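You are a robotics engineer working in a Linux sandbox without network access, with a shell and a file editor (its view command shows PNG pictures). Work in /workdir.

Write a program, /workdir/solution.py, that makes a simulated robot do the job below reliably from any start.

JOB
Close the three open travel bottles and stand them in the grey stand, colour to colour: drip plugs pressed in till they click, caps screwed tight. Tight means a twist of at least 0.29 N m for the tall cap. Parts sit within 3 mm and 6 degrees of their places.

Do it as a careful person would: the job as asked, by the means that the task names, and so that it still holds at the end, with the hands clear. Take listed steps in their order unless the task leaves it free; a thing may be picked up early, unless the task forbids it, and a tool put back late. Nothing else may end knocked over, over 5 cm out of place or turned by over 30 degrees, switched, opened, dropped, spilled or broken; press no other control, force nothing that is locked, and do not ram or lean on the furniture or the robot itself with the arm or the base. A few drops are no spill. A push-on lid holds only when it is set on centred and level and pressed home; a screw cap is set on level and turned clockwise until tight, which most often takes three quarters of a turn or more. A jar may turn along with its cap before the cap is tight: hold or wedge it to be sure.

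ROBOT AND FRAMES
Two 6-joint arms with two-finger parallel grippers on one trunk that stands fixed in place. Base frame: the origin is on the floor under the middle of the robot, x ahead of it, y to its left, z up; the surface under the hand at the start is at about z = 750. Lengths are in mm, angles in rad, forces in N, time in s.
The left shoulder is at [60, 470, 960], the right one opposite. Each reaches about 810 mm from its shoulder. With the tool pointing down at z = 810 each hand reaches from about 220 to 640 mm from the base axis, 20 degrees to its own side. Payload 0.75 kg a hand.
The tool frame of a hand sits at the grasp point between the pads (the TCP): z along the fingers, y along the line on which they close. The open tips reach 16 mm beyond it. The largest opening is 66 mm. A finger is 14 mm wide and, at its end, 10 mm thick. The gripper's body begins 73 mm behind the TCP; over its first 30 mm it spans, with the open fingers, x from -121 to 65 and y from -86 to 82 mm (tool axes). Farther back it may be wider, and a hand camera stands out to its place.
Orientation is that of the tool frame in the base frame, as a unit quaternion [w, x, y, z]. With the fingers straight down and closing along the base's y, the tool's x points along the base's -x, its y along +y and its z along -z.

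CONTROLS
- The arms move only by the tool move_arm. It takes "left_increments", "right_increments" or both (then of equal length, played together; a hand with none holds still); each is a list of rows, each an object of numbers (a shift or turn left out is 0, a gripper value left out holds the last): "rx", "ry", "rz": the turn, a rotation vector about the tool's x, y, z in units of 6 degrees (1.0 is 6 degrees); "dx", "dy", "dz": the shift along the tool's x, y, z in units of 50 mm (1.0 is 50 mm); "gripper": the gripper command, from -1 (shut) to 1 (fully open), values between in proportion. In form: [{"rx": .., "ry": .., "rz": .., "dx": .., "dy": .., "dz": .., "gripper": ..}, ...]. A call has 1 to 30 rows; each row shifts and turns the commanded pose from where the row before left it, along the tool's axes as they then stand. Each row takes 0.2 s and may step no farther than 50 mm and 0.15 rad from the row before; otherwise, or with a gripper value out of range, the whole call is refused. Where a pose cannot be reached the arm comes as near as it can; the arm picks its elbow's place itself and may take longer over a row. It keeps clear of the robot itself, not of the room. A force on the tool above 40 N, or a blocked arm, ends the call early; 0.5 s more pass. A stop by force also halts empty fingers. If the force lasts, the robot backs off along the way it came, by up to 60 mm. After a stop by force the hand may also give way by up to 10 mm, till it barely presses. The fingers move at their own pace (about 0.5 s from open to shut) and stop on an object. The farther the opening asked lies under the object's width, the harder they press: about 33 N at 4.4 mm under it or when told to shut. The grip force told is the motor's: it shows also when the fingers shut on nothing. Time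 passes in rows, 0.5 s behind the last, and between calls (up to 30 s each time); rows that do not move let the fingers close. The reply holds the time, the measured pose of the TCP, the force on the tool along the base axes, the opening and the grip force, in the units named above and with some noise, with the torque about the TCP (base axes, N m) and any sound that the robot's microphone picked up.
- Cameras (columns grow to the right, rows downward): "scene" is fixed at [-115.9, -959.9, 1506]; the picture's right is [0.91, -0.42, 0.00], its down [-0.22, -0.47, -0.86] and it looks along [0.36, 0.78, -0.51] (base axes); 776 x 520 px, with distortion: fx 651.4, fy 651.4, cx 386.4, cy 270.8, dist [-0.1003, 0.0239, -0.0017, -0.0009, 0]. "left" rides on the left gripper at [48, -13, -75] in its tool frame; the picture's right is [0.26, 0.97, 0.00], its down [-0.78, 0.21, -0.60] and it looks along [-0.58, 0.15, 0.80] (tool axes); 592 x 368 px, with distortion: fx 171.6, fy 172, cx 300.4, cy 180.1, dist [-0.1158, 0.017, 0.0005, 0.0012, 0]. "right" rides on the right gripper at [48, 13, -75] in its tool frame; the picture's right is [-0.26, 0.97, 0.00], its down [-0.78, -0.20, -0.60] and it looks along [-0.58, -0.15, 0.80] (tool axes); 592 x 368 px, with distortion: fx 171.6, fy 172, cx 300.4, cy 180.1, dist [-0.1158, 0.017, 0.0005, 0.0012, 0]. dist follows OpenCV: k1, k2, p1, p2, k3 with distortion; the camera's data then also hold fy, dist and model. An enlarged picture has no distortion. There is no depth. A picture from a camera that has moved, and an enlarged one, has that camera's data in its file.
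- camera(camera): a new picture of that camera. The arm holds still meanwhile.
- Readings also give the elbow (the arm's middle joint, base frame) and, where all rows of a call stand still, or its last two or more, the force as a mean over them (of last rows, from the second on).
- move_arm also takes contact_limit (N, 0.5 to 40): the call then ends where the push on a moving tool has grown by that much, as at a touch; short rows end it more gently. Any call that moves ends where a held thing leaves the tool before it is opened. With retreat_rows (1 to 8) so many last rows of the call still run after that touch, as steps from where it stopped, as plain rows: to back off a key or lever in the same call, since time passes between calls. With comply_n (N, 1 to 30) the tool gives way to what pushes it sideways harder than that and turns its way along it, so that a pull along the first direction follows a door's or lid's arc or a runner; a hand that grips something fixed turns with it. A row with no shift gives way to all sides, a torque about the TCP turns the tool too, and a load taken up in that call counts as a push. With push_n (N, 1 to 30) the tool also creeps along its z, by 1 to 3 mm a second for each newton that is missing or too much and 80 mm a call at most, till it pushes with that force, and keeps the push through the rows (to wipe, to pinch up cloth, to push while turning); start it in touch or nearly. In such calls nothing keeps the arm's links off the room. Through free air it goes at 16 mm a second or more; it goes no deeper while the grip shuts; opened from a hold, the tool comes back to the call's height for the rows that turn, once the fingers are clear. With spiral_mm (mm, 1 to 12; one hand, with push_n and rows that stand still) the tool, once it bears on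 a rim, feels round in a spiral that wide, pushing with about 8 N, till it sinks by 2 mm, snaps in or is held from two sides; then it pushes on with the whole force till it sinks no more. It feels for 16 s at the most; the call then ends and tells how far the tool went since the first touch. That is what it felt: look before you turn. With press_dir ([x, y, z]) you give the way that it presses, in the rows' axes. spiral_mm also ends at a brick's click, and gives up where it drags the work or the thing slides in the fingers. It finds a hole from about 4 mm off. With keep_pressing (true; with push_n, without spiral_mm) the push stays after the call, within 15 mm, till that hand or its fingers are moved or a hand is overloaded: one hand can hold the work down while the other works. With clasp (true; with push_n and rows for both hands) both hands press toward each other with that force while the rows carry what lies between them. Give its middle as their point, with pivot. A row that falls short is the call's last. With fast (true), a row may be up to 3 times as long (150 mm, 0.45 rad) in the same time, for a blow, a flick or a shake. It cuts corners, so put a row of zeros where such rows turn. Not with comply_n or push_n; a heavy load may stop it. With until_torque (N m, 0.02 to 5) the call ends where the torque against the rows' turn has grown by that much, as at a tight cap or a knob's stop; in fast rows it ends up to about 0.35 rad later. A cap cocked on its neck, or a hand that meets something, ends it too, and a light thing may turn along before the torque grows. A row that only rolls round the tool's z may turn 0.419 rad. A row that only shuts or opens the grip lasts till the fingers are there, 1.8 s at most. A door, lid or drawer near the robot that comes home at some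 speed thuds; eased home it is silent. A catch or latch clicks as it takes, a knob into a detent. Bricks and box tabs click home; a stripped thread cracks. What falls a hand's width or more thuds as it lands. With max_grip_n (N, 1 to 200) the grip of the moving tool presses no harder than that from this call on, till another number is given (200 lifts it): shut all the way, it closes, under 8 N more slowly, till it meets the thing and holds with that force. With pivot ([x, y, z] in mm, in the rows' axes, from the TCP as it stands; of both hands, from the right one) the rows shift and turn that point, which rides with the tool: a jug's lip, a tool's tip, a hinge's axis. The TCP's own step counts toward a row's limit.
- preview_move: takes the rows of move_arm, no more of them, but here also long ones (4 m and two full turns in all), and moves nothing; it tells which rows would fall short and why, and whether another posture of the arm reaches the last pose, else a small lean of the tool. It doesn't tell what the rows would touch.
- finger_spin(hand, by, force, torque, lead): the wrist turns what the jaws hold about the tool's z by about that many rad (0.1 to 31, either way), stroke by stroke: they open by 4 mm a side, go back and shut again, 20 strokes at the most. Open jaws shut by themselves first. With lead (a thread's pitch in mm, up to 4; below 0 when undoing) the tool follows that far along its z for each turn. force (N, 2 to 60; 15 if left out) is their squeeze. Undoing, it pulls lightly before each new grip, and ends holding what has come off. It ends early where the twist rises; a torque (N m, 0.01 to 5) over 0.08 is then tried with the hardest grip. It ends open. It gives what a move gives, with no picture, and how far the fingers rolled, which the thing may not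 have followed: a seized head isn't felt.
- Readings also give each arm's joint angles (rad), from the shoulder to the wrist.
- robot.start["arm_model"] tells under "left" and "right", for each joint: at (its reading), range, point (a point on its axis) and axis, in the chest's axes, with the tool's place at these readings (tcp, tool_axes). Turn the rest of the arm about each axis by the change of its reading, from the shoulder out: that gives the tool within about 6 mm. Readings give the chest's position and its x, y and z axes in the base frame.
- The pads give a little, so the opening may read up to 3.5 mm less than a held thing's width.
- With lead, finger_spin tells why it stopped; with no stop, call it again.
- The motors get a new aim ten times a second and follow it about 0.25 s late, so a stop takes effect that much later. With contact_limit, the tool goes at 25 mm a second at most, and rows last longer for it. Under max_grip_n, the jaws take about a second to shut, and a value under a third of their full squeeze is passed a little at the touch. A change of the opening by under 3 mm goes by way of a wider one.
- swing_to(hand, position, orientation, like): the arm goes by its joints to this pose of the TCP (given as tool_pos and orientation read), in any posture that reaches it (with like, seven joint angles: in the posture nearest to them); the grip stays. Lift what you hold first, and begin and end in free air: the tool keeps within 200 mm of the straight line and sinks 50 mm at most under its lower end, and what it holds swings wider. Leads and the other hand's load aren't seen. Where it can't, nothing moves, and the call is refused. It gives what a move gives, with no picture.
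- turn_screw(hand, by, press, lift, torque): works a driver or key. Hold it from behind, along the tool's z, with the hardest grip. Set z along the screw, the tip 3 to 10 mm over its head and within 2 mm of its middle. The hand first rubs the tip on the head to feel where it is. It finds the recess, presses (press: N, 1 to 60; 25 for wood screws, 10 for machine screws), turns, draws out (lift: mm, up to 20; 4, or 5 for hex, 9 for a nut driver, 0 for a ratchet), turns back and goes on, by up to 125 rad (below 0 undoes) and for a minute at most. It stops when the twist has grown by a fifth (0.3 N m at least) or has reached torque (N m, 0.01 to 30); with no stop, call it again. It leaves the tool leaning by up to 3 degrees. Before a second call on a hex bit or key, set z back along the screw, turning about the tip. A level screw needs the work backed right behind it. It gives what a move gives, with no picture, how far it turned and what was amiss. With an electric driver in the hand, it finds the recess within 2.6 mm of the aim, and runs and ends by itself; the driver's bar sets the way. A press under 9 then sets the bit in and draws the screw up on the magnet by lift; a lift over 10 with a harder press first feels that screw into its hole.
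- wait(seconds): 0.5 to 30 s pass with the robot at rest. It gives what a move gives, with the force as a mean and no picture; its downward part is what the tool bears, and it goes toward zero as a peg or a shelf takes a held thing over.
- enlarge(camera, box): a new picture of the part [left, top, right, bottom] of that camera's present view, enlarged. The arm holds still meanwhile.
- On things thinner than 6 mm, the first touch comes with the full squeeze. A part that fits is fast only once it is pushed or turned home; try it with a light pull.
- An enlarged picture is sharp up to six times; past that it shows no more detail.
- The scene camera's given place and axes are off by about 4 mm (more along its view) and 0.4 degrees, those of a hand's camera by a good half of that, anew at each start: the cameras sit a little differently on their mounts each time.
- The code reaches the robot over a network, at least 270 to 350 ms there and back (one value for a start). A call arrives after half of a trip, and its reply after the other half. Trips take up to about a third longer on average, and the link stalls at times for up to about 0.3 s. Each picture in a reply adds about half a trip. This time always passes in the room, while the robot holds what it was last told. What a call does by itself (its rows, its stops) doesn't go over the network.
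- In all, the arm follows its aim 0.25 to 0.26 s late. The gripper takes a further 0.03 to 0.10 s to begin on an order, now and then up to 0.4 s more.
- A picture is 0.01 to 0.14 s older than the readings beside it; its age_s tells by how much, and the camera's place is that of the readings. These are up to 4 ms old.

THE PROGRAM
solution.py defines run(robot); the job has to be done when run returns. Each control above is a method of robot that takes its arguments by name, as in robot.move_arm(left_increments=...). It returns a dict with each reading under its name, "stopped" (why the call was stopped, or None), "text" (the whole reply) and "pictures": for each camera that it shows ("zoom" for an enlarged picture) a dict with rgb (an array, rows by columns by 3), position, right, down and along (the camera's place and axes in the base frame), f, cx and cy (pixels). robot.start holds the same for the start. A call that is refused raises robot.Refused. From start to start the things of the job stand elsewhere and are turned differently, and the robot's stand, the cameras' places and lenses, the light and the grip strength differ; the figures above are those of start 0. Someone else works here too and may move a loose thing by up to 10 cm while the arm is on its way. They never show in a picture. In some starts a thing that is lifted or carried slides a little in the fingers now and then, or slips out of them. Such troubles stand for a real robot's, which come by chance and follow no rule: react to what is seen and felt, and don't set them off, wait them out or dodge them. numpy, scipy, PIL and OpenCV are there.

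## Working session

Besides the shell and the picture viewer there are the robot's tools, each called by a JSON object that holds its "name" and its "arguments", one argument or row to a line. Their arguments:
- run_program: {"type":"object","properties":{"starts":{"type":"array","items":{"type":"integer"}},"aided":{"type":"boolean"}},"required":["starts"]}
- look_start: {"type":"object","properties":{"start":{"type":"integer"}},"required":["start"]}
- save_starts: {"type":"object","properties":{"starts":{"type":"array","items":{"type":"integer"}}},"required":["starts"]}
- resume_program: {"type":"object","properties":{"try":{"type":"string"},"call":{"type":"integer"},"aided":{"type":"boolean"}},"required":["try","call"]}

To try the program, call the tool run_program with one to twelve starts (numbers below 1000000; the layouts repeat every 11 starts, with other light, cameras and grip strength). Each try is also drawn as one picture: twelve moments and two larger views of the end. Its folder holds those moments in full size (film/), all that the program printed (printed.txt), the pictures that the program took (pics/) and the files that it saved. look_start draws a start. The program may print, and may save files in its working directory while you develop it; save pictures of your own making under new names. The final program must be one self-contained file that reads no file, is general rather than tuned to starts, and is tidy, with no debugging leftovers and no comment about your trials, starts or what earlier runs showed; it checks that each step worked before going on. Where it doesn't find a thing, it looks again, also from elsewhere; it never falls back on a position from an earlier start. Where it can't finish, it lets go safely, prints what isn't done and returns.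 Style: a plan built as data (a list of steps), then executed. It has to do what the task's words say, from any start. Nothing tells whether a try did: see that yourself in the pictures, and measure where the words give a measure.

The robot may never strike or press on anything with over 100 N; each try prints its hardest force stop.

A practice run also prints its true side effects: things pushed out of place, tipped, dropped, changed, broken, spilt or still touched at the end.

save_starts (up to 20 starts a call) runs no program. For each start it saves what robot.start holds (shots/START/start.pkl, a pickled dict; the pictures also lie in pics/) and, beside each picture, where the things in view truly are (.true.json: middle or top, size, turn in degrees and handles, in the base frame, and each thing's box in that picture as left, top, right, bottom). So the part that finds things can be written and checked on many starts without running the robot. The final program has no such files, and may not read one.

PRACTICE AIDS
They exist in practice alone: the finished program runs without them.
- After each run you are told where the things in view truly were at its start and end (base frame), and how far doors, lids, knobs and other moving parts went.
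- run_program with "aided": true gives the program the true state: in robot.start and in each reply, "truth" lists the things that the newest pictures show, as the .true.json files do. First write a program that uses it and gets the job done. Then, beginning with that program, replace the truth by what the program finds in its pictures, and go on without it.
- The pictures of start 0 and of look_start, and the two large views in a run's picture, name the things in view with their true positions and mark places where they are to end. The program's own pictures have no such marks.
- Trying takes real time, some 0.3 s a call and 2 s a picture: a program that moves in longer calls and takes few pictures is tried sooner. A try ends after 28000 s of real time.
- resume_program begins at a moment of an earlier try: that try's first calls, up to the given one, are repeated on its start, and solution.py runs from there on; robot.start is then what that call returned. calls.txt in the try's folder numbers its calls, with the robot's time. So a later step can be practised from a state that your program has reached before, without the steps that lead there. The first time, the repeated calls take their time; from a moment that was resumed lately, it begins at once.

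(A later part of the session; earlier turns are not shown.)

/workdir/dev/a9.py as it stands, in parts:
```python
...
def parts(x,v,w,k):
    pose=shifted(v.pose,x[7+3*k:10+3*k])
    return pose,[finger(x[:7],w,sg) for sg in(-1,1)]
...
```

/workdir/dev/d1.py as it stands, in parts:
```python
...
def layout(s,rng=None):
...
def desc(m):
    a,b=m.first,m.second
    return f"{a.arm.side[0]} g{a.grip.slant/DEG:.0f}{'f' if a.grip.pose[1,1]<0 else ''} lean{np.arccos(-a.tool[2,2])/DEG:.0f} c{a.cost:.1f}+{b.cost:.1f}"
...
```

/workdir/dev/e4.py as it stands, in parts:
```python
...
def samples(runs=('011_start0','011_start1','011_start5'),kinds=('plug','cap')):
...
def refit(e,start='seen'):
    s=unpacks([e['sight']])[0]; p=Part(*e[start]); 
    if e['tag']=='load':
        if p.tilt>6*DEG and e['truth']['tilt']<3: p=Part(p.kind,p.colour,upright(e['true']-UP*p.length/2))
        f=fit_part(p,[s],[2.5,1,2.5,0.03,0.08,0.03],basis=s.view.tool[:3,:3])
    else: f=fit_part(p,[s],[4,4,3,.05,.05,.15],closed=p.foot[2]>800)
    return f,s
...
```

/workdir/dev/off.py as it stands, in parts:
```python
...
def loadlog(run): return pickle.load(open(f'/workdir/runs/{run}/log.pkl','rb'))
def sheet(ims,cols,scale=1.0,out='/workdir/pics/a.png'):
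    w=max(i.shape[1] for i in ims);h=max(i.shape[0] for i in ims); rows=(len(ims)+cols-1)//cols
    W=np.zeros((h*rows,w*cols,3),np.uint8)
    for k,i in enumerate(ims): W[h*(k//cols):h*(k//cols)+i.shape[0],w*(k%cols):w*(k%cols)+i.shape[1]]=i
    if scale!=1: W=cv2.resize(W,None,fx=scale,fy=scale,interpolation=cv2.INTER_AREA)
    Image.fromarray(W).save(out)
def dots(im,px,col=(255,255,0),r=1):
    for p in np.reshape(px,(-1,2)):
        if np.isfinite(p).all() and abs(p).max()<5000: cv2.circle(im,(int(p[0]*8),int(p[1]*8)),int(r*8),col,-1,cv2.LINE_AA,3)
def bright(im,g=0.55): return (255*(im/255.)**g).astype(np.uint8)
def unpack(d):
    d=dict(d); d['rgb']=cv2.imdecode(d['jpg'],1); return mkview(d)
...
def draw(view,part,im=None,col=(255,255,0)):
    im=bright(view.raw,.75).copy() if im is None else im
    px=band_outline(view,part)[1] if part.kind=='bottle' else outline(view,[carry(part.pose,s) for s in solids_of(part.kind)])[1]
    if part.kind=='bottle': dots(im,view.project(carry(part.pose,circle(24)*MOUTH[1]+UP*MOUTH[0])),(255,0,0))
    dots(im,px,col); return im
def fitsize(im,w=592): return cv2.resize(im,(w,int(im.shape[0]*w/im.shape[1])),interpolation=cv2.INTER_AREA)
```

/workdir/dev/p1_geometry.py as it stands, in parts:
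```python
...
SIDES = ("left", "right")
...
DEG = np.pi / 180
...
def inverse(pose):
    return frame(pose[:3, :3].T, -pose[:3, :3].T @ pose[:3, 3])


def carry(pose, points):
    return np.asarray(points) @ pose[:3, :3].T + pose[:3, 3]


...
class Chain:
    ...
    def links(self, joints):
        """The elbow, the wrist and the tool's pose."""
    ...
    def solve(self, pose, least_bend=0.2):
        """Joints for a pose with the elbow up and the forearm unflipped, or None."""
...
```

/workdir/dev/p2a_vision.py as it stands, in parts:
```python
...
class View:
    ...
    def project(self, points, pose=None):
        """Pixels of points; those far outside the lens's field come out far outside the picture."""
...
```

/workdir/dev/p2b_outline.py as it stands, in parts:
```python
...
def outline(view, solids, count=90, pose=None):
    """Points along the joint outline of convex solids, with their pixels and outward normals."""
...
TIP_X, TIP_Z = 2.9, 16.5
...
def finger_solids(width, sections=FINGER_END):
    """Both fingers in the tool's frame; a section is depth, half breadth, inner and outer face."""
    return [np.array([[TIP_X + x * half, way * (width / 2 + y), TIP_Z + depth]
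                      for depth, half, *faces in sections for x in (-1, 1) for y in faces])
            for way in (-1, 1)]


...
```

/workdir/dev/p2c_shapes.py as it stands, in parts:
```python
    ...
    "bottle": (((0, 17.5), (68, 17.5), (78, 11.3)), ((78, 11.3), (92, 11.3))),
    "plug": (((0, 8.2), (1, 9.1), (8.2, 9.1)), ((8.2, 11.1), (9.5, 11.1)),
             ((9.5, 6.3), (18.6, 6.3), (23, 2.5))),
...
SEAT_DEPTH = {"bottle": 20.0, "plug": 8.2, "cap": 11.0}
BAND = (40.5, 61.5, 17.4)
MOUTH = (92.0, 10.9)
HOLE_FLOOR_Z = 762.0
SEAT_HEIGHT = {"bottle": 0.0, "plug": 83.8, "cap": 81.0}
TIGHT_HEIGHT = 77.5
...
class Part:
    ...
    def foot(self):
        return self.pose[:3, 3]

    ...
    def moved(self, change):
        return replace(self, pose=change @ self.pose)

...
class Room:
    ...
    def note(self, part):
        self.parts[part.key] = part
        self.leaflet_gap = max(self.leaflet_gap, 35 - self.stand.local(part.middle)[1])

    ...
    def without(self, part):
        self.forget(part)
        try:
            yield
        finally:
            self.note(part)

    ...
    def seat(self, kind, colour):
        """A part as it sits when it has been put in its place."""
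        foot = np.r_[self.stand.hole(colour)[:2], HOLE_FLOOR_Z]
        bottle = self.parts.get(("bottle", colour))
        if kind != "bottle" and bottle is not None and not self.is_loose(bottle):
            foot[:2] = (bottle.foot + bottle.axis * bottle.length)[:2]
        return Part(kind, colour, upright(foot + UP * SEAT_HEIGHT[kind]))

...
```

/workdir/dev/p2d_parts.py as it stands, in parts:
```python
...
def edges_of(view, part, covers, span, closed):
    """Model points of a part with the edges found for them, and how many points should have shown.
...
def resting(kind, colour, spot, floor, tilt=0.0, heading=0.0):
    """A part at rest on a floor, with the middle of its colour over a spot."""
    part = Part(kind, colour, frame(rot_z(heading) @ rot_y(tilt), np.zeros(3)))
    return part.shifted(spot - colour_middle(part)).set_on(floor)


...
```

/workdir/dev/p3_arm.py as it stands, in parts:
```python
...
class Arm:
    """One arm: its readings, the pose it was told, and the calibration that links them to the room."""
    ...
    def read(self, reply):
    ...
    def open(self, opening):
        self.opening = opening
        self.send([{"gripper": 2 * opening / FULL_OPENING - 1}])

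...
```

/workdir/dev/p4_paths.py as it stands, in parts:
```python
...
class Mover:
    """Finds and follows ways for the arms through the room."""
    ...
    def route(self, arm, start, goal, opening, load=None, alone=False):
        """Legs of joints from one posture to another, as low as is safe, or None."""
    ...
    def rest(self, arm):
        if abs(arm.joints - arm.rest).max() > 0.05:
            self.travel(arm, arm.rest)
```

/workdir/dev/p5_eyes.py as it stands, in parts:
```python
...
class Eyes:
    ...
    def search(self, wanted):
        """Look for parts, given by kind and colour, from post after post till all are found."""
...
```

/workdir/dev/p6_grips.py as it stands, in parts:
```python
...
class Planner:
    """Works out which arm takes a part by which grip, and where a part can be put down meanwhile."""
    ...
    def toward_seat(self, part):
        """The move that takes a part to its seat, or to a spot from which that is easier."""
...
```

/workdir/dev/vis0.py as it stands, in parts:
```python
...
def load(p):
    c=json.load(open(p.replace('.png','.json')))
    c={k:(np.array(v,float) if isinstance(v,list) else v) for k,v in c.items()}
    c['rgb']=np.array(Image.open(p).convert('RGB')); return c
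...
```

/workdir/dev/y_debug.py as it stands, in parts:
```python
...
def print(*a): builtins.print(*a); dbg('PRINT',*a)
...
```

```bash
cd /workdir/dev; python3 - <<'EOF'
s=open('p2c_shapes.py').read()
a=s.index('    "plug": (((0, 8.2)'); b=s.index('BAND = (40.5')
s=s[:a]+'''    "plug": (((0, 8.4), (1.1, 9.15), (8, 9.15)), ((8, 11.2), (9.5, 11.2)), ((9.5, 6.5), (18.5, 6.5), (23, 2.6))),
    "cap": (((0, 14.5), (31.4, 14.5), (33, 13.1)),),
}
RIMS = {"bottle": (), "plug": ((1, 9.5, 11.2), (2, 23, 2.6)), "cap": ((0, 33, 13.1),)}
SEAT_DEPTH = {"bottle": 20.0, "plug": 8.0, "cap": 11.0}
'''+s[b:]
s=s.replace('"plug": 83.8','"plug": 84.0')
open('p2c_shapes.py','w').write(s)
EOF
python3 e5.py cap & python3 e5.py plug; wait; python3 e4.py
```

```text
rms 0.042618500459210264
[0.  8.4] -> [-0.    8.35] sd [0.13 0.09]
[1.1  9.15] -> [1.29 9.16] sd [0.14 0.04]
[8.   9.15] -> [8.   9.34] sd [0.5  0.13]
[ 8.  11.2] -> [ 7.86 11.14] sd [0.12 0.02]
[ 9.5 11.2] -> [ 9.44 11.23] sd [0.11 0.01]
[9.5 6.5] -> [9.5  6.46] sd [0.5  0.09]
[18.5  6.5] -> [18.46  6.51] sd [0.12 0.03]
[23.   2.6] -> [23.01  2.59] sd [0.1  0.01]
rms 0.058507308951317
[ 0.  14.5] -> [-0.05 14.45] sd [0.09 0.01]
[31.4 14.5] -> [31.14 14.47] sd [0.08 0.01]
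[33.  13.1] -> [32.71 13.19] sd [0.08 0.01]
('cap', 'fit', 'high') 35 
  med [  0.8    0.98   0.41   0.23   0.52   0.55   0.6    0.64 140.37   6.29] 
  std [ 0.08  0.06  0.71  0.61  0.21  0.22  0.27  0.27 15.37  0.51] min share 0.83
('cap', 'fit', 'low') 49 
  med [  0.76   0.96   0.46   0.6    0.7    0.71   0.82   0.67 134.38   5.77] 
  std [ 0.13  0.06  0.48  0.47  0.33  0.32  0.48  0.45 22.97  0.54] min share 0.83
('cap', 'load', 'high') 55 
  med [ 0.6   0.98  1.1   0.31  1.    0.66  5.7   0.54 96.04  7.18] 
  std [ 0.13  0.04  0.98  0.47  2.06  0.3  15.09  0.24  4.19  0.43] min share 0.87
('cap', 'load', 'low') 3 
  med [  0.7    0.98   0.8    0.44   0.83   0.78   2.06   0.39 101.03   7.  ] 
  std [0.15 0.02 0.42 0.56 0.35 0.1  8.4  0.35 3.14 0.43] min share 0.95
('plug', 'fit', 'high') 50 
  med [  0.88   0.95  -0.42  -0.9    0.51   0.57   0.32   0.43 142.35   7.35] 
  std [0.11 0.07 0.65 0.78 0.48 0.5  0.17 0.58 6.75 0.4 ] min share 0.75
('plug', 'fit', 'low') 29 
  med [  0.93   1.    -0.05   0.61   0.68   0.64   0.39   0.22 126.01   7.96] 
  std [ 0.13  0.03  0.44  0.33  0.38  0.39  0.87  0.18 12.57  0.97] min share 0.91
('plug', 'load', 'high') 10 
  med [  0.88   0.95   0.08   0.74   0.69   0.62   2.28   0.62 102.17   9.99] 
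  std [0.13 0.07 0.89 0.96 0.27 0.28 1.44 1.7  3.01 0.34] min share 0.72
('plug', 'load', 'low') 1 
  med [  1.     1.    -0.2    0.17   1.17   1.17   0.08   0.2  104.85   9.65] 
  std [0. 0. 0. 0. 0. 0. 0. 0. 0. 0.] min share 1.0
```

```bash
cd /workdir/dev; cat > e6.py <<'EOF'
from e4 import *
S=[e for e in samples(kinds=('plug',)) if e['tag']=='fit']
ims=[]; Z={}
for i,e in enumerate(S):
    f,s=refit(e); v=s.view
    Z.setdefault((e['run'][-1],e['side'][0],f.colour,f.foot[2]>800),[]).append(round(f.foot[2],1))
    if f.foot[2]>800 and i%9==1:
        rows,_=edges_of(v,f,s.covers,5,True); im=bright(v.raw,.7); c=v.project(f.middle).astype(int); K=2.5
        x0,y0=max(c[0]-115,0),max(c[1]-115,0); im=cv2.resize(im[y0:y0+230,x0:x0+230],None,fx=K,fy=K,interpolation=cv2.INTER_CUBIC)
        dots(im,(v.project(rows[:,:3])-[x0,y0]+.5)*K-.5,(255,255,0),1.5); dots(im,(rows[:,3:5]-[x0,y0]+.5)*K-.5,(255,0,0),1); ims.append(im)
for k,z in Z.items(): print(k,np.array(z))
sheet(ims[:6],3)
EOF
python3 e6.py
```

```text
('0', 'l', 'green', np.False_) [754.7 754.8]
('0', 'l', 'green', np.True_) [847.6]
('0', 'r', 'green', np.True_) [847.2 847.2 847.1 847.6 847.5 847.3]
('0', 'r', 'pink', np.False_) [755.5 755.5]
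('0', 'r', 'pink', np.True_) [847.7 847.5]
('0', 'r', 'blue', np.False_) [755.9 756.3]
('0', 'r', 'blue', np.True_) [847.4]
('0', 'l', 'blue', np.True_) [845.6 846.3 845.5 846.1 846.6 846.3 846.1 846.6 845.6 846.2 846.4 846.3 846.2 847.7 846.3 846.1 846.7 846.9 847.1 846.6 847.  846.3 846.5]
('1', 'r', 'green', np.False_) [755.7 755.4]
('1', 'r', 'green', np.True_) [846.8 846.9]
('1', 'r', 'pink', np.False_) [754.8 755.5]
('1', 'r', 'pink', np.True_) [847.1 848.  847.6 847.3 848.3 848.  847.7 847.2 847.2 847.8]
('1', 'r', 'blue', np.False_) [763.1 763.1 763.3 763.2 763.4 763.6 763.2 763.2 763.2 763.2 762.9 763.  763. ]
('1', 'r', 'blue', np.True_) [844.8 846.7]
('5', 'l', 'blue', np.False_) [755.4 755.6]
('5', 'l', 'blue', np.True_) [846.]
('5', 'l', 'pink', np.False_) [755.2 755.3]
('5', 'r', 'green', np.False_) [754.9 755. ]
('5', 'r', 'green', np.True_) [846.5 847. ]
```

View /workdir/pics/a.png

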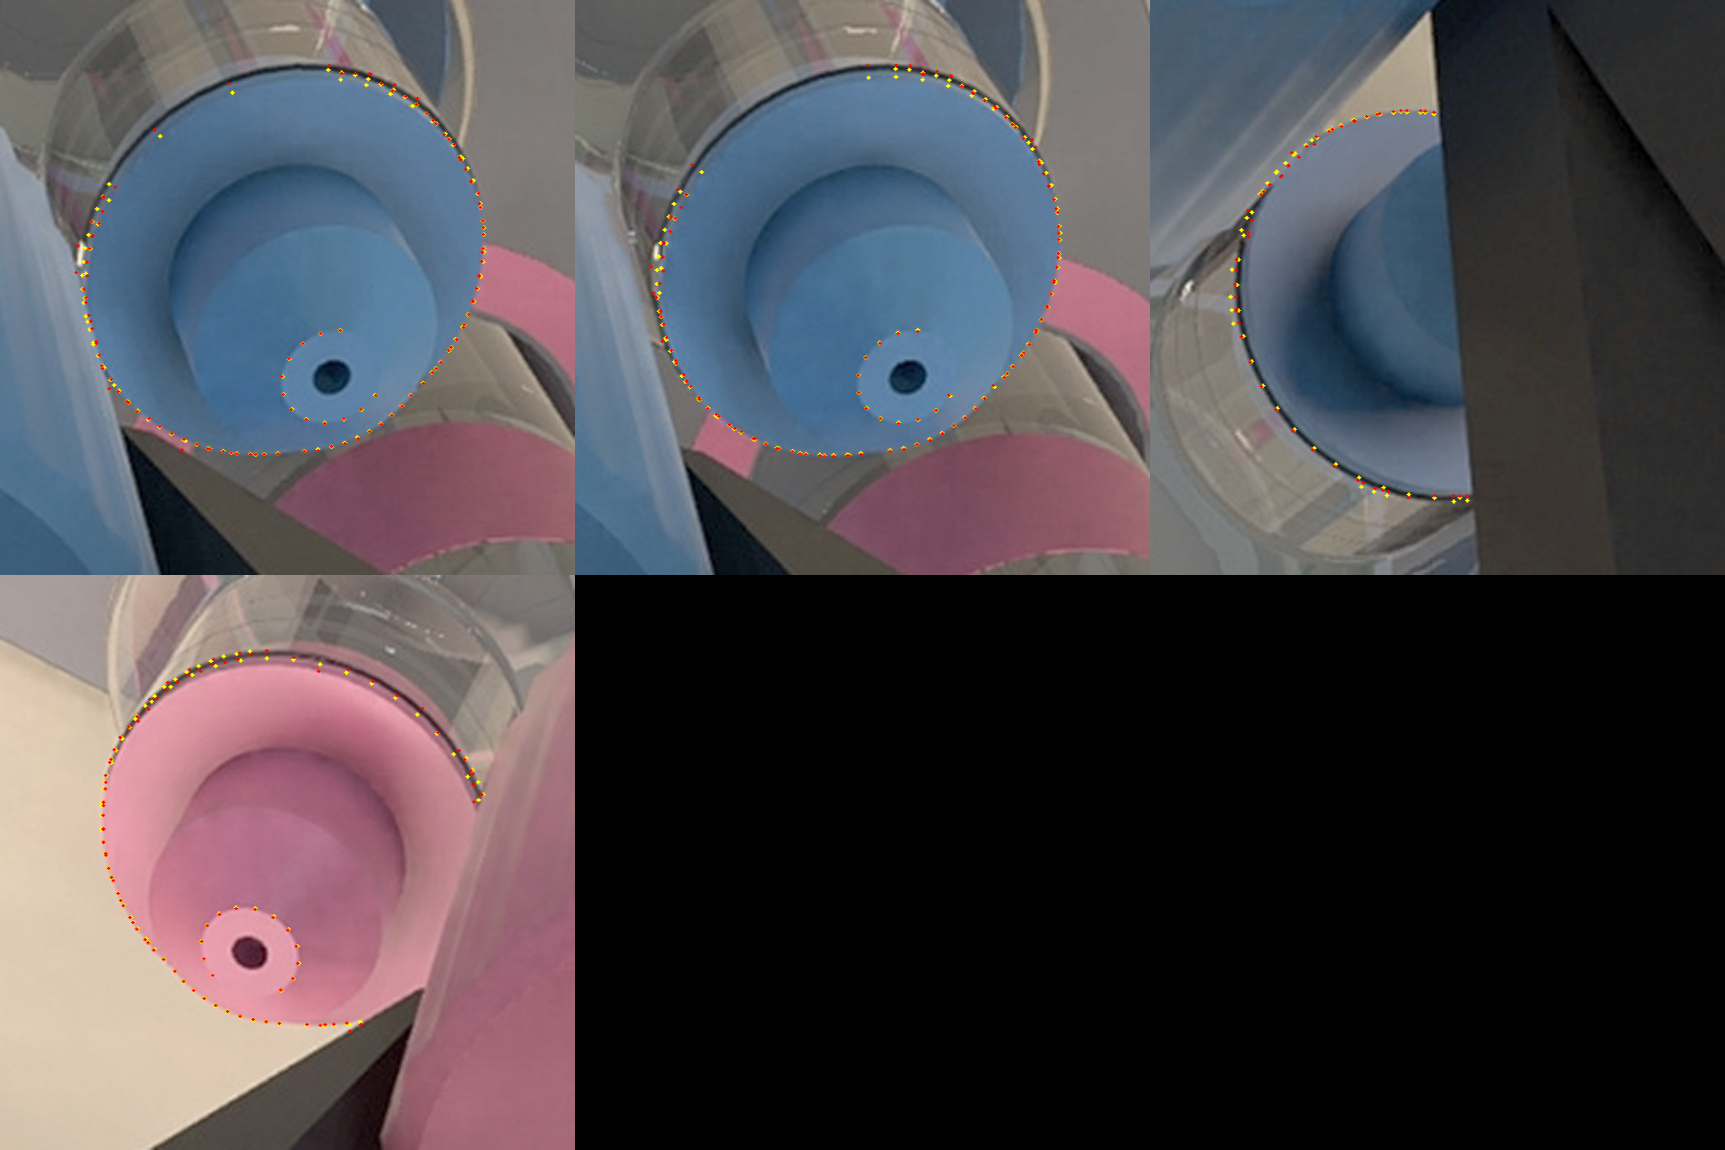

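```bash
cd /workdir/runs/011_start1; grep -n "did not close" debug.txt | head; awk -F'[][ ]' '$2>=700 && $2<=735' debug.txt | grep -v " go "| cut -c1-190|head -20; grep -h "found no way" ../011_start*/printed.txt | head -3; grep -h -B6 "found no way" ../011_start5/debug.txt | grep -v " go " | cut -c1-200 | head -12
```

```text
548:[703 1120] PRINT Setback while trying to press the blue drip plug in till it clicks: the fingers did not close on the blue plug
561:[720 1149] PRINT Setback while trying to press the blue drip plug in till it clicks: the fingers did not close on the blue plug
575:[738 1180] PRINT Setback while trying to press the blue drip plug in till it clicks: the fingers did not close on the blue plug
589:[768 1228] PRINT Setback while trying to press the blue drip plug in till it clicks: the fingers did not close on the blue plug
[701 1116]   fit r 0.75 d [-0.1  0.3 -0.1] the blue plug at [ 445.8 -356.2  758. ] tilt 117.1 az -84 | err [ 0.1 -0.9 -1. ] tilt 117 yaw -141
[703 1120]     shut r 20.7 32.9
[703 1120] PRINT Setback while trying to press the blue drip plug in till it clicks: the fingers did not close on the blue plug
[705 1122]    let_go
[712 1132] PLAN toward_seat the blue plug right g81f lean 36 hd 96 c 0.5+1.3 to [395.4 -47.4 845.8] g81 sweep 0 []
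[712 1132]    close_in
[714 1141]   fit r 0.93 d [-0.7 -0.6  0.3] the blue plug at [ 445.1 -356.8  758.3] tilt 116.9 az -84 | err [ 0.4 -0.5 -0.7] tilt 117 yaw -140
[717 1145]   fit r 0.80 d [ 0.  -0.1 -0.2] the blue plug at [ 445.1 -356.9  758.1] tilt 116.9 az -84 | err [ 0.5 -0.6 -0.9] tilt 117 yaw -140
[720 1149]     shut r 20.9 33.0
[720 1149] PRINT Setback while trying to press the blue drip plug in till it clicks: the fingers did not close on the blue plug
[722 1152]    let_go
[729 1162] PLAN toward_seat the blue plug right g81f lean 36 hd 96 c 0.5+1.3 to [395.4 -47.4 845.8] g81 sweep 0 []
[729 1162]    close_in
[731 1170]   fit r 0.93 d [ 1.6 -0.6  0.3] the blue plug at [ 446.7 -357.5  758.4] tilt 117.3 az -90 | err [ 0.  -0.2 -0.6] tilt 118 yaw -132
[735 1176]   fit r 0.81 d [0.1 0.  0.1] the blue plug at [ 446.8 -357.5  758.5] tilt 117.3 az -90 | err [ 0.2 -0.2 -0.5] tilt 118 yaw -132
Setback while trying to set the blue cap on its bottle: the left arm found no way: it found no way there; nothing moved
Setback while trying to set the blue cap on its bottle: the left arm found no way: it found no way there; nothing moved
Setback while trying to set the blue cap on its bottle: the left arm found no way: it found no way there; nothing moved
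[210 372]   fit l 0.84 d [0.3 0.4 0.7] the blue cap at [458.9 240.  769.7] tilt 89.2 az -161 | err [ 0.2 -0.6 -0.3] tilt 90 yaw -71
[213 376]   fit l 0.62 d [0.1 0.6 0.3] the blue cap at [459.  240.5 770. ] tilt 89.6 az -161 | err [ 0.3 -0.1 -0. ] tilt 90 yaw -71
[215 380]     shut l 27.1 33.2
[219 386] PRINT Setback while trying to set the blue cap on its bottle: the left arm found no way: it found no way there; nothing moved
--
[235 419]   fit l 0.96 d [-0.3 -0.1 -0.2] the blue cap at [459.8 240.1 769.4] tilt 89.0 az -162 | err [ 0.1 -0.5 -0.6] tilt 90 yaw -72
[237 422]   fit l 0.69 d [0.2 0.3 0.5] the blue cap at [460.  240.4 769.9] tilt 89.6 az -162 | err [ 0.3 -0.2 -0.1] tilt 90 yaw -72
[240 427]     shut l 27.4 33.3
[244 434] PRINT Setback while trying to set the blue cap on its bottle: the left arm found no way: it found no way there; nothing moved
--
[260 465]   fit l 0.84 d [-0.2  0.1  0.1] the blue cap at [461.1 241.1 769.6] tilt 89.1 az -162 | err [ 0.4 -0.5 -0.4] tilt 90 yaw -72
[262 468]   fit l 0.67 d [0.2 0.2 0.4] the blue cap at [461.3 241.3 770. ] tilt 89.0 az -162 | err [ 0.6 -0.3 -0. ] tilt 90 yaw -72
```

```bash
cd /workdir/runs/011_start1; ls pics | awk -F_ '$1>=700 && $1<=721' | tr '\n' ' '; awk -F'[][ ]' '$2>=716 && $2<=720' debug.txt | cut -c1-150;  cd /workdir/dev; cat > e1.py <<'EOF'
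from off import *
ims=[]
for e in loadlog('011_start1'):
    if e['tag']=='fit' and e['sight']['view']['call'] in (701,717,735,765,766,767,858,859,860,861):
        v=unpack(e['sight']['view']); p=Part(*e['seen'])
        im=draw(v,p)
        for f in finger_solids(e['width']): dots(im,outline(v,[carry(v.tool,f)],200)[1],(255,0,0))
        cv2.putText(im,f"{v.d['call']} {e['share']:.2f}",(5,20),0,.6,(255,255,255),2); ims.append(fitsize(im,480))
        print(v.d['call'],carry(inverse(p.pose),carry(v.tool,[[TIP_X,0,TIP_Z],[TIP_X+5,0,TIP_Z],[TIP_X-5,0,TIP_Z]])).tolist().__repr__()[:0],carry(inverse(p.pose),carry(v.tool,[[TIP_X,0,TIP_Z],[TIP_X+5,0,TIP_Z],[TIP_X-5,0,TIP_Z]])).ravel())
sheet(ims,4)
EOF
python3 e1.py
```

```text
710_zoom.json 710_zoom.png 711_left.json 711_left.png 712_right.json 712_right.png 713_scene.json 713_scene.png 719_zoom.json 719_zoom.png 721_zoom.json 721_zoom.png [716 1145]       go r n4 z 773.1 e [ 0.6 -1.1  1.3] [ 0.  -0.3 -0.1] F [ 1.2 -0.9  2.2]
[717 1145]   fit r 0.80 d [ 0.  -0.1 -0.2] the blue plug at [ 445.1 -356.9  758.1] tilt 116.9 az -84 | err [ 0.5 -0.6 -0.9] tilt 117 yaw -140
[718 1147]       go r n3 z 768.0 e [-1.  -0.  -0.2] [ 0.   0.2 -0. ] F [-3.  -0.4  2.6]
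[719 1148]       go r n1 z 767.9 e [-0.8  0.1 -0.4] [ 0.   0.2 -0. ] F [-2.6  0.3  1.5]
[720 1149]     shut r 20.9 33.0
[720 1149] PRINT Setback while trying to press the blue drip plug in till it clicks: the fingers did not close on the blue plug
701  [-0.13 -2.97 16.74  0.65 -2.82 21.68 -0.91 -3.11 11.8 ]
717  [-2.42 -0.52 16.34 -1.63 -0.41 21.27 -3.2  -0.64 11.4 ]
735  [-1.12 -0.34 16.84 -0.33 -0.27 21.78 -1.91 -0.41 11.9 ]
765  [-1.29 -0.56 18.03 -0.54 -0.52 22.97 -2.04 -0.6  13.08]
```

View /workdir/pics/a.png

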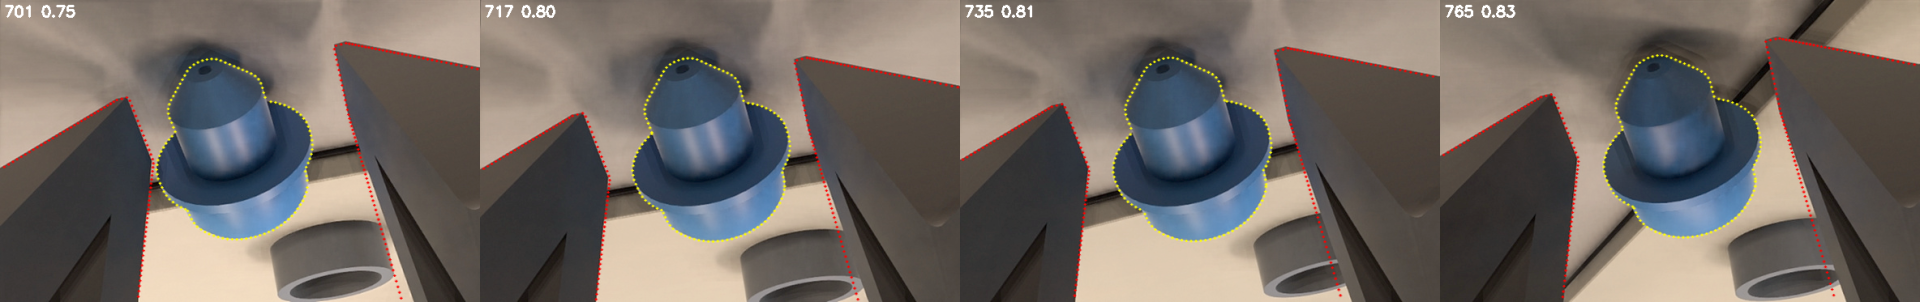

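```bash
cd /workdir/runs/011_start5; sed -n 214,228p calls.txt | tr '\n' ';'; grep "PLAN.*blue cap" debug.txt | cut -c1-170; cd /workdir/dev; cat > e2.py <<'EOF'
from off import *
for e in loadlog('011_start5'):
    if e['tag']=='follow' and (215<=e['call']<=224 or 314<=e['call']<=330): print(e['call'],e['side'],e['n'],e['joints'])
st=pickle.load(open('/workdir/shots/5/start.pkl','rb')); print(np.array(st['arm_model']['left']['range']))
EOF
python3 e2.py; ls /workdir/runs/011_start5/pics | awk -F_ '$1>=200 && $1<=206' | tr '\n' ' '; cat d1.py
```

```text
214 378.3 s move_arm;215 379.8 s move_arm;216 381.9 s move_arm;217 384.7 s move_arm;218 386.4 s swing_to;219 388.3 s wait;220 389.6 s wait;221 392.4 s move_arm;222 392.8 s enlarge;223 395.1 s move_arm;224 396.7 s move_arm;225 398.0 s move_arm;226 399.2 s move_arm;227 401.5 s move_arm;228 402.0 s enlarge;[188 317] PLAN toward_seat the blue cap left g135 lean 44 hd -3 c 0.4+1.1 to [475.3 241.9 770.5] g135 sweep 0 []
[208 366] PLAN toward_seat the blue cap left g75 lean 15 hd 19 c 0.3+0.0 to [389.  156.9 843. ] g75 sweep 0 []
[233 409] PLAN toward_seat the blue cap left g75 lean 14 hd 18 c 0.3+0.0 to [389.  156.9 843. ] g75 sweep 0 []
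[258 456] PLAN toward_seat the blue cap left g75 lean 14 hd 18 c 0.3+0.0 to [389.  156.9 843. ] g75 sweep 0 []
[283 502] PLAN toward_seat the blue cap left g75 lean 14 hd 17 c 0.3+0.0 to [389.  156.9 843. ] g75 sweep 0 []
[309 550] PLAN toward_seat the blue cap left g75 lean 14 hd 17 c 0.3+0.0 to [389.  156.9 843. ] g75 sweep 0 []
216 left 5 [ 0.65  0.48  1.76 -0.33  0.74 -2.02]
217 left 8 [ 0.65  0.28  1.55 -0.25  1.13 -2.14]
222 left 8 [ 0.65  0.48  1.77 -0.35  0.73 -1.99]
224 left 5 [ 0.65  0.56  1.77 -0.36  0.66 -1.97]
314 left 5 [ 0.64  0.56  1.77 -0.35  0.65 -2.02]
316 left 3 [ 0.64  0.57  1.76 -0.34  0.65 -2.02]
317 left 1 [ 0.64  0.57  1.76 -0.34  0.65 -2.02]
319 left 5 [ 0.64  0.49  1.75 -0.31  0.75 -2.07]
320 left 8 [ 0.65  0.27  1.56 -0.24  1.13 -2.18]
325 left 9 [ 0.64  0.48  1.75 -0.32  0.74 -2.05]
327 left 6 [ 0.64  0.56  1.78 -0.36  0.64 -2.  ]
328 left 4 [ 0.64  0.58  1.77 -0.36  0.62 -2.  ]
[[-3.05  3.05]
 [-1.82  1.22]
 [ 0.    0.  ]
 [ 0.03  3.11]
 [-3.05  3.05]
 [-1.83  2.2 ]
 [-3.05  3.05]]
200_zoom.json 200_zoom.png 201_zoom.json 201_zoom.png exec(open('off.py').read())
class Fake: pass
def layout(s,rng=None):
    seen=[]
    for f in glob.glob(f'../shots/{s}/pics/*.true.json')+glob.glob(f'../shots/{s+11}/pics/*.true.json'):
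        d=json.load(open(f)); d=d if isinstance(d,list) else d.get('things',d)
        for t in d:
            if not any(u['name']==t['name'] and norm(np.subtract(u['centre'],t['centre']))<5 for u in seen): seen.append(t)
    st=[t for t in seen if t['name']=='bottle stand'][0]
    room=Room(Stand(np.array(st['centre'][:2]+[STAND_Z],float),np.pi/2)); room.surveyed=True
    for kind,name in (('bottle','banded'),('plug','drip plug'),('cap','tall cap')):
        ts=sorted([t for t in seen if name in t['name']],key=lambda t:t['name']+str(t['centre']))
        cols=list(COLOURS) if rng is None else list(rng.permutation(COLOURS))
        for t,c in zip(ts,cols):
            if kind=='bottle': c=t['name'].split('-')[0]
            az=(t['yaw']-90)*DEG if rng is None else rng.uniform(0,7)
            ctr=np.array(t['centre'],float); p=resting(kind,str(c),ctr,room.level_at(ctr),t['tilt']*DEG,az)
            p=p.shifted((ctr-(p.points().min(0)+p.points().max(0))/2)*[1,1,t['tilt'] not in(0,90,117)])
            room.note(p)
    return room
r=Fake(); r.start=pickle.load(open('../shots/0/start.pkl','rb'))
def desc(m):
    a,b=m.first,m.second
    return f"{a.arm.side[0]} g{a.grip.slant/DEG:.0f}{'f' if a.grip.pose[1,1]<0 else ''} lean{np.arccos(-a.tool[2,2])/DEG:.0f} c{a.cost:.1f}+{b.cost:.1f}"
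def sim(s,rng=None):
    room=layout(s,rng); arms={k:Arm(r,k) for k in SIDES}
    for a in arms.values(): a.joints=a.rest.copy()
    M=Mover(arms,room); P=Planner(M); out=[]
    def do(m):
        a=m.first.arm; M.other(a).joints=M.other(a).rest
        q=a.solve(backed_off(m.first.tool,m.first.part))
        if M.route(a,a.joints,q,max(a.width,m.first.grip.opening)) is None: out.append('NOROUTE')
        a.width=m.first.grip.opening; room.note(m.second.part); a.joints=a.solve(backed_off(m.second.tool,m.second.part))
    def mk(plan,depth=0):
        for _ in range(4):
            m=plan()
            if not m.blockers: return m
            if depth>1: break
            key,kc=m.blockers[0].key,np.r_[m.first.points,m.second.points]
            sh=mk(lambda:P.aside(room.parts[key],kc),depth+1); out.append(f'ASIDE {key} {desc(sh)}'); do(sh)
        raise Setback('stay')
    holder=max(arms.values(),key=lambda a:a.distance_to(room.stand.centre))
    for c in sorted(COLOURS,key=lambda c:-holder.distance_to(room.stand.hole(c))):
        try:
            for kind in PROFILES:
                for _ in range(4):
                    t0=time.process_time(); m=mk(lambda:P.toward_seat(room.parts[kind,c])); do(m)
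                    out.append(f"{kind[0]}{'*' if m.first.part.tilt>1 else ''}: {desc(m)}"+(f' STOP t{m.second.part.tilt/DEG:.0f}' if room.is_loose(m.second.part) else '')+f' {time.process_time()-t0:.0f}s')
                    if not room.is_loose(m.second.part): break
            t0=time.process_time(); m=mk(lambda:P.screwing(room.parts['bottle',c],room.parts['cap',c])); h,w=m.first.arm,m.second.arm
            w.joints=w.rest; ok=M.route(h,h.joints,h.solve(m.first.above),50) is not None; h.joints=h.solve(m.first.tool); h.width=34
            ok2=M.route(w,w.joints,w.solve(m.second.above),50) is not None
            out.append(f"SCREW {desc(m)} hd{bearing(m.first.tool[:3,2])/DEG:.0f} q5 {h.joints[4]:.2f} w{m.second.grip.slant/DEG:.0f} sw{m.sweep/DEG:.0f} {'' if ok and ok2 else 'NOROUTE'} {time.process_time()-t0:.0f}s"); h.joints=h.rest; w.joints=w.rest
        except Setback as e: out.append(f'FAIL {e}')
        print(s,c,' | '.join(out),flush=True); out.clear()
if __name__=='__main__':
    for s in eval(sys.argv[1]): sim(s,None if len(sys.argv)<3 else np.random.default_rng(int(sys.argv[2])+s))
```

```bash
cd /workdir/dev; cat > e2.py <<'EOF'
exec(open('d1.py').read().split("if __name__")[0])
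room=layout(5); arms={k:Arm(r,k) for k in SIDES}
for a in arms.values(): a.joints=a.rest.copy()
for k in list(room.parts):
    if k[0]=='cap' and room.parts[k].tilt>1: room.parts.pop(k)
room.parts.pop(('cap','blue'),None)
room.stand.centre[:2]=389,96.9
room.note(room.seat('bottle','blue')); room.note(room.seat('plug','blue'))
cap=resting('cap','blue',np.array([459,240.5,770]),756,90*DEG,-161*DEG); room.note(cap)
M=Mover(arms,room); P=Planner(M); m=P.toward_seat(cap); print(desc(m)); a=m.first.arm
with room.without(cap):
    legs=M.route(a,a.solve(m.first.above),a.solve(m.second.above),28,cap.moved(inverse(m.first.tool)))
for leg in legs:
    leg=np.array(leg); print('leg',len(leg))
    for q in leg[::-7][::-1]: e,w,t=a.true.links(q); print(q,t[:3,3],w,t[:3,2],t[:3,0])
EOF
python3 e2.py
```

```text
l g75 lean15 c0.3+0.0
leg 8
[ 0.63  0.47  1.78 -0.31  0.77 -1.97] [450.02 237.41 819.96] [ 401.14  220.58 1012.9 ] [ 0.24  0.08 -0.97] [0.91 0.31 0.26]
[ 0.63  0.26  1.59 -0.23  1.15 -2.1 ] [450.02 237.41 960.  ] [ 401.14  220.58 1152.94] [ 0.24  0.08 -0.97] [0.91 0.31 0.26]
leg 22
[ 0.63  0.26  1.59 -0.23  1.15 -2.1 ] [450.02 237.41 960.  ] [ 401.14  220.58 1152.94] [ 0.24  0.08 -0.97] [0.91 0.31 0.26]
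[ 0.71  0.19  1.88 -0.12  0.54 -1.42] [432.53 165.41 927.35] [ 347.81  222.68 1098.93] [ 0.42 -0.29 -0.86] [0.6  0.8  0.03]
[ 0.79  0.13  2.16  0.   -0.08 -0.75] [399.78 128.27 930.23] [ 287.53  241.06 1050.95] [ 0.56 -0.56 -0.6 ] [ 0.17  0.79 -0.59]
[ 0.87  0.07  2.45  0.12 -0.69 -0.08] [361.1  139.55 960.  ] [ 224.67  275.98 1011.7 ] [ 0.68 -0.68 -0.26] [-0.18  0.18 -0.97]
leg 4
[ 0.87  0.25  2.47  0.1  -0.89 -0.04] [361.1  139.55 911.  ] [224.67 275.98 962.7 ] [ 0.68 -0.68 -0.26] [-0.18  0.18 -0.97]
```

```bash
cd /workdir/runs; for r in 011_start0 011_start1 011_start5; do echo $r; grep -E "push 3 |screw ->|PLAN screwing" $r/debug.txt | sed -E 's/.*z ([0-9.]+) e .* M (-?[0-9.]+) other (-?[0-9.]+) Fo.*/\2\/\3/; s/.*PLAN screwing the ([a-z]+) bottle (.*) to.*\] (g.*) \[.*/\n\1 \2 \3:/; s/.*screw -> ([0-9]+).*/=>\1/' | tr '\n' ' '; echo; done; awk -F'[][ ]' '$2>=196 && $2<=262' 011_start1/debug.txt | cut -c1-175 | grep -v "push 3 " | head -32
```

```text
011_start0
 pink left g74 lean 74 hd -60 c 0.0+0.2 g10 sweep 60: 0.04/-0.05 0.05/0.06 0.09/-0.05 0.07/-0.01 0.03/0.02 0.06/-0.02 0.04/0.00 0.09/0.00 0.03/-0.02 0.07/-0.04 0.09/0.00 0.09/0.02 0.06/0.01 0.11/-0.01 0.61/-0.50 =>450 
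011_start1
 green left g74 lean 74 hd -45 c 0.2+0.6 g20 sweep 90: 0.12/0.05 0.06/0.04 0.07/-0.02 0.09/0.00 0.08/-0.04 0.07/0.04 0.10/0.03 0.06/0.02 0.06/0.04 0.10/0.01 0.07/0.02 0.07/0.06 0.10/-0.01 0.11/0.00 0.55/-0.39 0.54/-0.31 0.78/-0.58 =>480  green left g74 lean 74 hd -45 c 0.2+0.8 g20 sweep 90:  green left g74 lean 74 hd -45 c 0.2+0.8 g20 sweep 90: 0.61/-0.44 =>29  pink left g74 lean 74 hd -60 c 0.0+0.5 g10 sweep 60: 0.10/0.01 0.07/-0.04 0.05/-0.03 0.03/0.01 0.06/-0.03 0.11/-0.06 0.09/0.00 0.08/0.06 0.10/-0.02 0.05/-0.01 0.04/-0.08 0.09/0.02 0.06/-0.08 0.05/-0.06 0.37/-0.25 0.64/-0.47 =>465  blue left g74 lean 74 hd -75 c 0.1+0.3 g10 sweep 60: 0.07/0.04 0.07/-0.06 0.08/-0.01 0.09/-0.01 0.04/0.01 0.07/0.01 0.07/-0.03 0.06/0.03 0.05/0.03 0.08/-0.10 0.06/0.03 0.05/0.00 0.04/-0.03 0.04/0.00 0.24/-0.15 0.54/-0.45 =>465 
011_start5
 green right g74 lean 74 hd 60 c 0.0+0.3 g10 sweep 60: 
[199 326]       go l n4 z 828.4 e [ 1.3  1.2 -1.9] [ 0.2  0.2 -0. ] F [-2.4  5.3  2.6]
[201 327]   fit l 0.82 d [ 6.2 -3.3 -2.6] the green bottle at [ 401.1 -170.6  806.5] tilt 0.1 az 80 | err [ 5.9 -3.9 -1.5] tilt 0 yaw -13
[202 328]       go l n1 z 827.8 e [-0.9 -0.1  0.1] [0.1 0.1 0.2] F [-1.8  5.   2.5]
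[203 331]       go l n6 z 808.5 e [ 0.9  1.1 -0.3] [-0.1  0.2  0.3] F [-3.6  7.2  3. ]
[204 331]   fit l 0.74 d [-3.7  2.4  0.6] the green bottle at [ 397.4 -168.1  807.1] tilt 0.1 az 28 | err [ 2.2 -1.4 -0.9] tilt 0 yaw -13
[205 333]       go l n2 z 806.6 e [ 0.1 -0.  -0.2] [-0.2  0.1 -0.1] F [-3.3  6.8  3.3]
[206 334]     shut l 33.7 32.8
[206 334]    close_in
[208 343]       go r n23 z 913.4 e [ 0.7 -0.9 -1.6] [-0.5 -0.1  0.1] F [-4.2 -2.6  0.9]
[209 343]   fit r 0.84 d [-0.8 -1.6  0.3] the green cap at [ 395.2 -168.   860. ] tilt 1.1 az 125 | err [-0.  -0.3  0. ] tilt 0 yaw -22
[210 344]       go r n1 z 915.5 e [ 1.1 -0.7  0.1] [-0.1  0.   0.3] F [ 6.3  3.6 -0.4]
[211 346]       go r n5 z 880.0 e [-0.3 -0.5 -1.1] [-0.3  0.1 -0.1] F [ 0.8 -0.7  1.6]
[212 346]   fit r 0.80 d [-0.2  0.2 -0.3] the green cap at [ 395.  -167.8  859.7] tilt 1.1 az 135 | err [-0.2 -0.1 -0.3] tilt 0 yaw -22
[213 348]       go r n2 z 876.0 e [-0.4 -0.7 -0.1] [-0.3  0.3 -0.1] F [ 4.8  3.5 -0.9]
[214 350]     shut r 27.8 33.3
[220 361]       go r n12 z 875.8 e [-0.4  0.8  0.6] [ 0.2 -0.1  0. ] F [-4.4 -2.6  0.6]
[221 363]     shut r 27.6 33.5
[227 374]       go r n12 z 873.7 e [ 0.5 -0.3 -0.8] [-0.  -0.1 -0.1] F [-4.5 -3.   0.4]
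[228 376]     shut r 27.4 32.8
[234 387]       go r n12 z 873.5 e [-0.2 -0.2 -0.1] [ 0.1 -0.2 -0.1] F [-4.  -3.  -0.1]
[235 389]     shut r 27.5 32.8
[241 400]       go r n12 z 872.3 e [-0.3 -0.1 -0.5] [-0.  -0.   0.2] F [-4.4 -2.2  0.3]
[242 401]     shut r 27.7 32.5
[248 412]       go r n12 z 872.2 e [ 0.5 -0.8 -0.3] [-0.  -0.1 -0.2] F [-3.6 -2.8  0.3]
[249 414]     shut r 27.3 33.1
[251 416]    screw -> 480.00000000000006
[251 416]    let_go
[254 421]       go r n7 z 915.1 e [-0.7 -0.  -0.3] [-0.1 -0.1  0.1] F [-4.3 -4.2  0.1]
[254 421]    let_go
[257 426]       go l n7 z 824.1 e [ 0.9  1.6 -3.6] [ 0.4  0.3 -0. ] F [ 2.8 -4.8 -3.1]
[258 426]   fit r 0.82 d [-3.4 -1.  -0.8] the green cap at [ 394.1 -169.1  855.7] tilt 0.4 az 7 | err [-0.1 -0.3 -0.3] tilt 0 yaw -130
[258 426] PRINT Setback while trying to screw the green cap tight: the green cap does not sit square
```

```bash
cd /workdir/dev; cat > e1.py <<'EOF'
from off import *
ims=[]
for e in loadlog('011_start0'):
    if e['tag']=='overview' and 290<e['sights'][0]['view']['call']<302:
        for s in e['sights']: ims.append(fitsize(bright(unpack(s['view']).raw,.8),640))
sheet(ims[:3],3)
EOF
python3 e1.py; grep -i -E "side effects|dropped|floor" ../runs/011_start0/* -l 2>/dev/null
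```

```text
../runs/011_start0/log.pkl
../runs/011_start0/solution.py
```

View /workdir/pics/a.png

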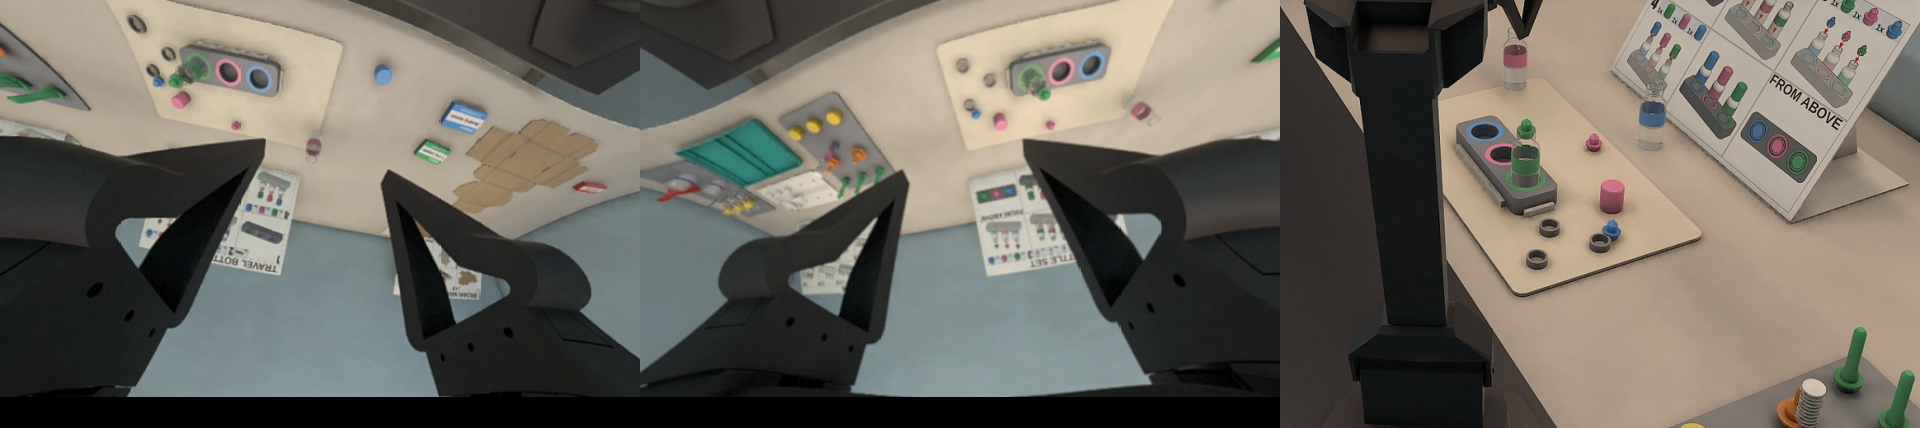

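```bash
cd /workdir/runs; for r in 011_start0 011_start1 011_start5; do python3 - $r <<'EOF'
import re,sys
L=open(sys.argv[1]+'/debug.txt').read().split('\n'); kind=None
for i,l in enumerate(L):
    m=re.search(r'load .* the \w+ (\w+)',l)
    if m: kind=m.group(1)
    if 'sink -> True' in l:
        out=[]
        for x in L[i-2:i]+([y for y in L[i+2:i+7] if 'push' in y or 'snap' in y] if kind=='plug' else []):
            m=re.search(r'z ([\d.]+) e \[(.*?)\].*F \[(.*?)\]',x)
            out.append(f"z{m.group(1)} ez {m.group(2).split()[2]} F {m.group(3).split()[2]}" if m else 'snap' if 'snap' in x else '')
        print(sys.argv[1][-1],kind,' | '.join(out))
EOF
done
```

```text
0 bottle z841.7 ez 2. F 3.6 | z826.7 ez 3. F 4.1
0 plug z877.1 ez 1.4 F 0.2 | z875.3 ez 3.8 F 2. | snap | z873.7 ez -0.1 F 7.6
0 cap z878.2 ez 2.5 F 3.5 | z872.4 ez 3.7 F 4.5
0 bottle z839.3 ez 1.9 F 1.1 | z823.9 ez 2.5 F 2.6
0 plug z879.5 ez 1.8 F 1.8 | z876.9 ez 3.4 F 3. | snap | z875.3 ez -0.1 F 8.4
0 cap z878.8 ez 1.5 F 1.5 | z872.6 ez 2.3 F 0.3
0 bottle z839.6 ez 1.8 F 3.5 | z823.3 ez 1.5 F 3.7
0 plug z880.1 ez 2.2 F 2.5 | z877.1 ez 3.4 F 2.9 | snap | z875.5 ez -0.1 F 9.9
0 cap z873.5 ez -0.4 F 2.5 | z872.0 ez 5.1 F 7.2
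0 cap z878.9 ez 2.2 F 0.7 | z874.6 ez 5. F 4.9
0 cap z881.8 ez 2.1 F 3.6 | z878.1 ez 5.4 F 5.5
1 bottle z836.4 ez 0.7 F 1.8 | z821.5 ez 1.9 F 6.9
1 plug z875.2 ez -0.1 F 2.4 | z873.3 ez 2.2 F 1.3 | snap | z871.9 ez 0.1 F 10.6
1 cap z876.6 ez -0.8 F 1. | z872.4 ez 2. F 5.6
1 cap z877.9 ez 1.4 F 0.9 | z870.5 ez 1. F 2.3
1 bottle z842.0 ez 1.9 F 3.1 | z827.4 ez 3.2 F 0.8
1 plug z876.0 ez -0.1 F 1.4 | z875.2 ez 3.3 F 5.2 | snap | z873.8 ez 0.1 F 13.7
1 cap z879.5 ez 2.6 F 1.7 | z871.9 ez 2. F 1.7
1 bottle z838.1 ez -1. F 0.6 | z825.7 ez 2.5 F 3.1
1 plug z872.0 ez 0.2 F 2.4 | z871.0 ez 3.4 F 4.5 | z870.0 ez 0.6 F 9.2 | snap | z869.4 ez -0.1 F 13.5
1 cap z879.5 ez 0.6 F 1.2 | z873.7 ez 1.8 F 2.8
5 bottle z840.0 ez 1.1 F 1.3 | z825.6 ez 2.6 F 5.3
5 plug z873.6 ez 0.2 F 2.3 | z871.7 ez 2.6 F 6.4 | snap | z870.7 ez 0.5 F 11.5
5 bottle z837.8 ez 2.2 F 1.8 | z822.1 ez 2.5 F 2.9
5 plug z879.2 ez -0.6 F 0. | z875.3 ez -0.4 F 1.4 | z864.4 ez -9.4 F 0.9 | z862.7 ez -11.1 F -2.8 | z858.5 ez -15.3 F -0.5 | z858.5 ez -15.3 F 1. | z853.6 ez -20.2 F 1.
5 bottle z842.2 ez 2.3 F 1. | z826.4 ez 2.6 F 1.9
5 plug z878.7 ez 2.4 F 1.7 | z875.2 ez 3. F 3.4 | z874.9 ez 1.3 F 9.1 | snap | z873.7 ez 0. F 14.7
5 cap z880.7 ez 3. F 1.3 | z873.7 ez 2.9 F 2.2
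5 cap z880.7 ez 1.8 F 1.1 | z873.6 ez 1.7 F 2.1
5 cap z875.7 ez -1.3 F 1.7 | z871.6 ez 1.6 F 5.2
5 cap z880.0 ez 0.9 F 1.8 | z873.6 ez 1.5 F 3.6
5 cap z879.8 ez 0.7 F 1.6 | z873.8 ez 1.7 F 4.6
```

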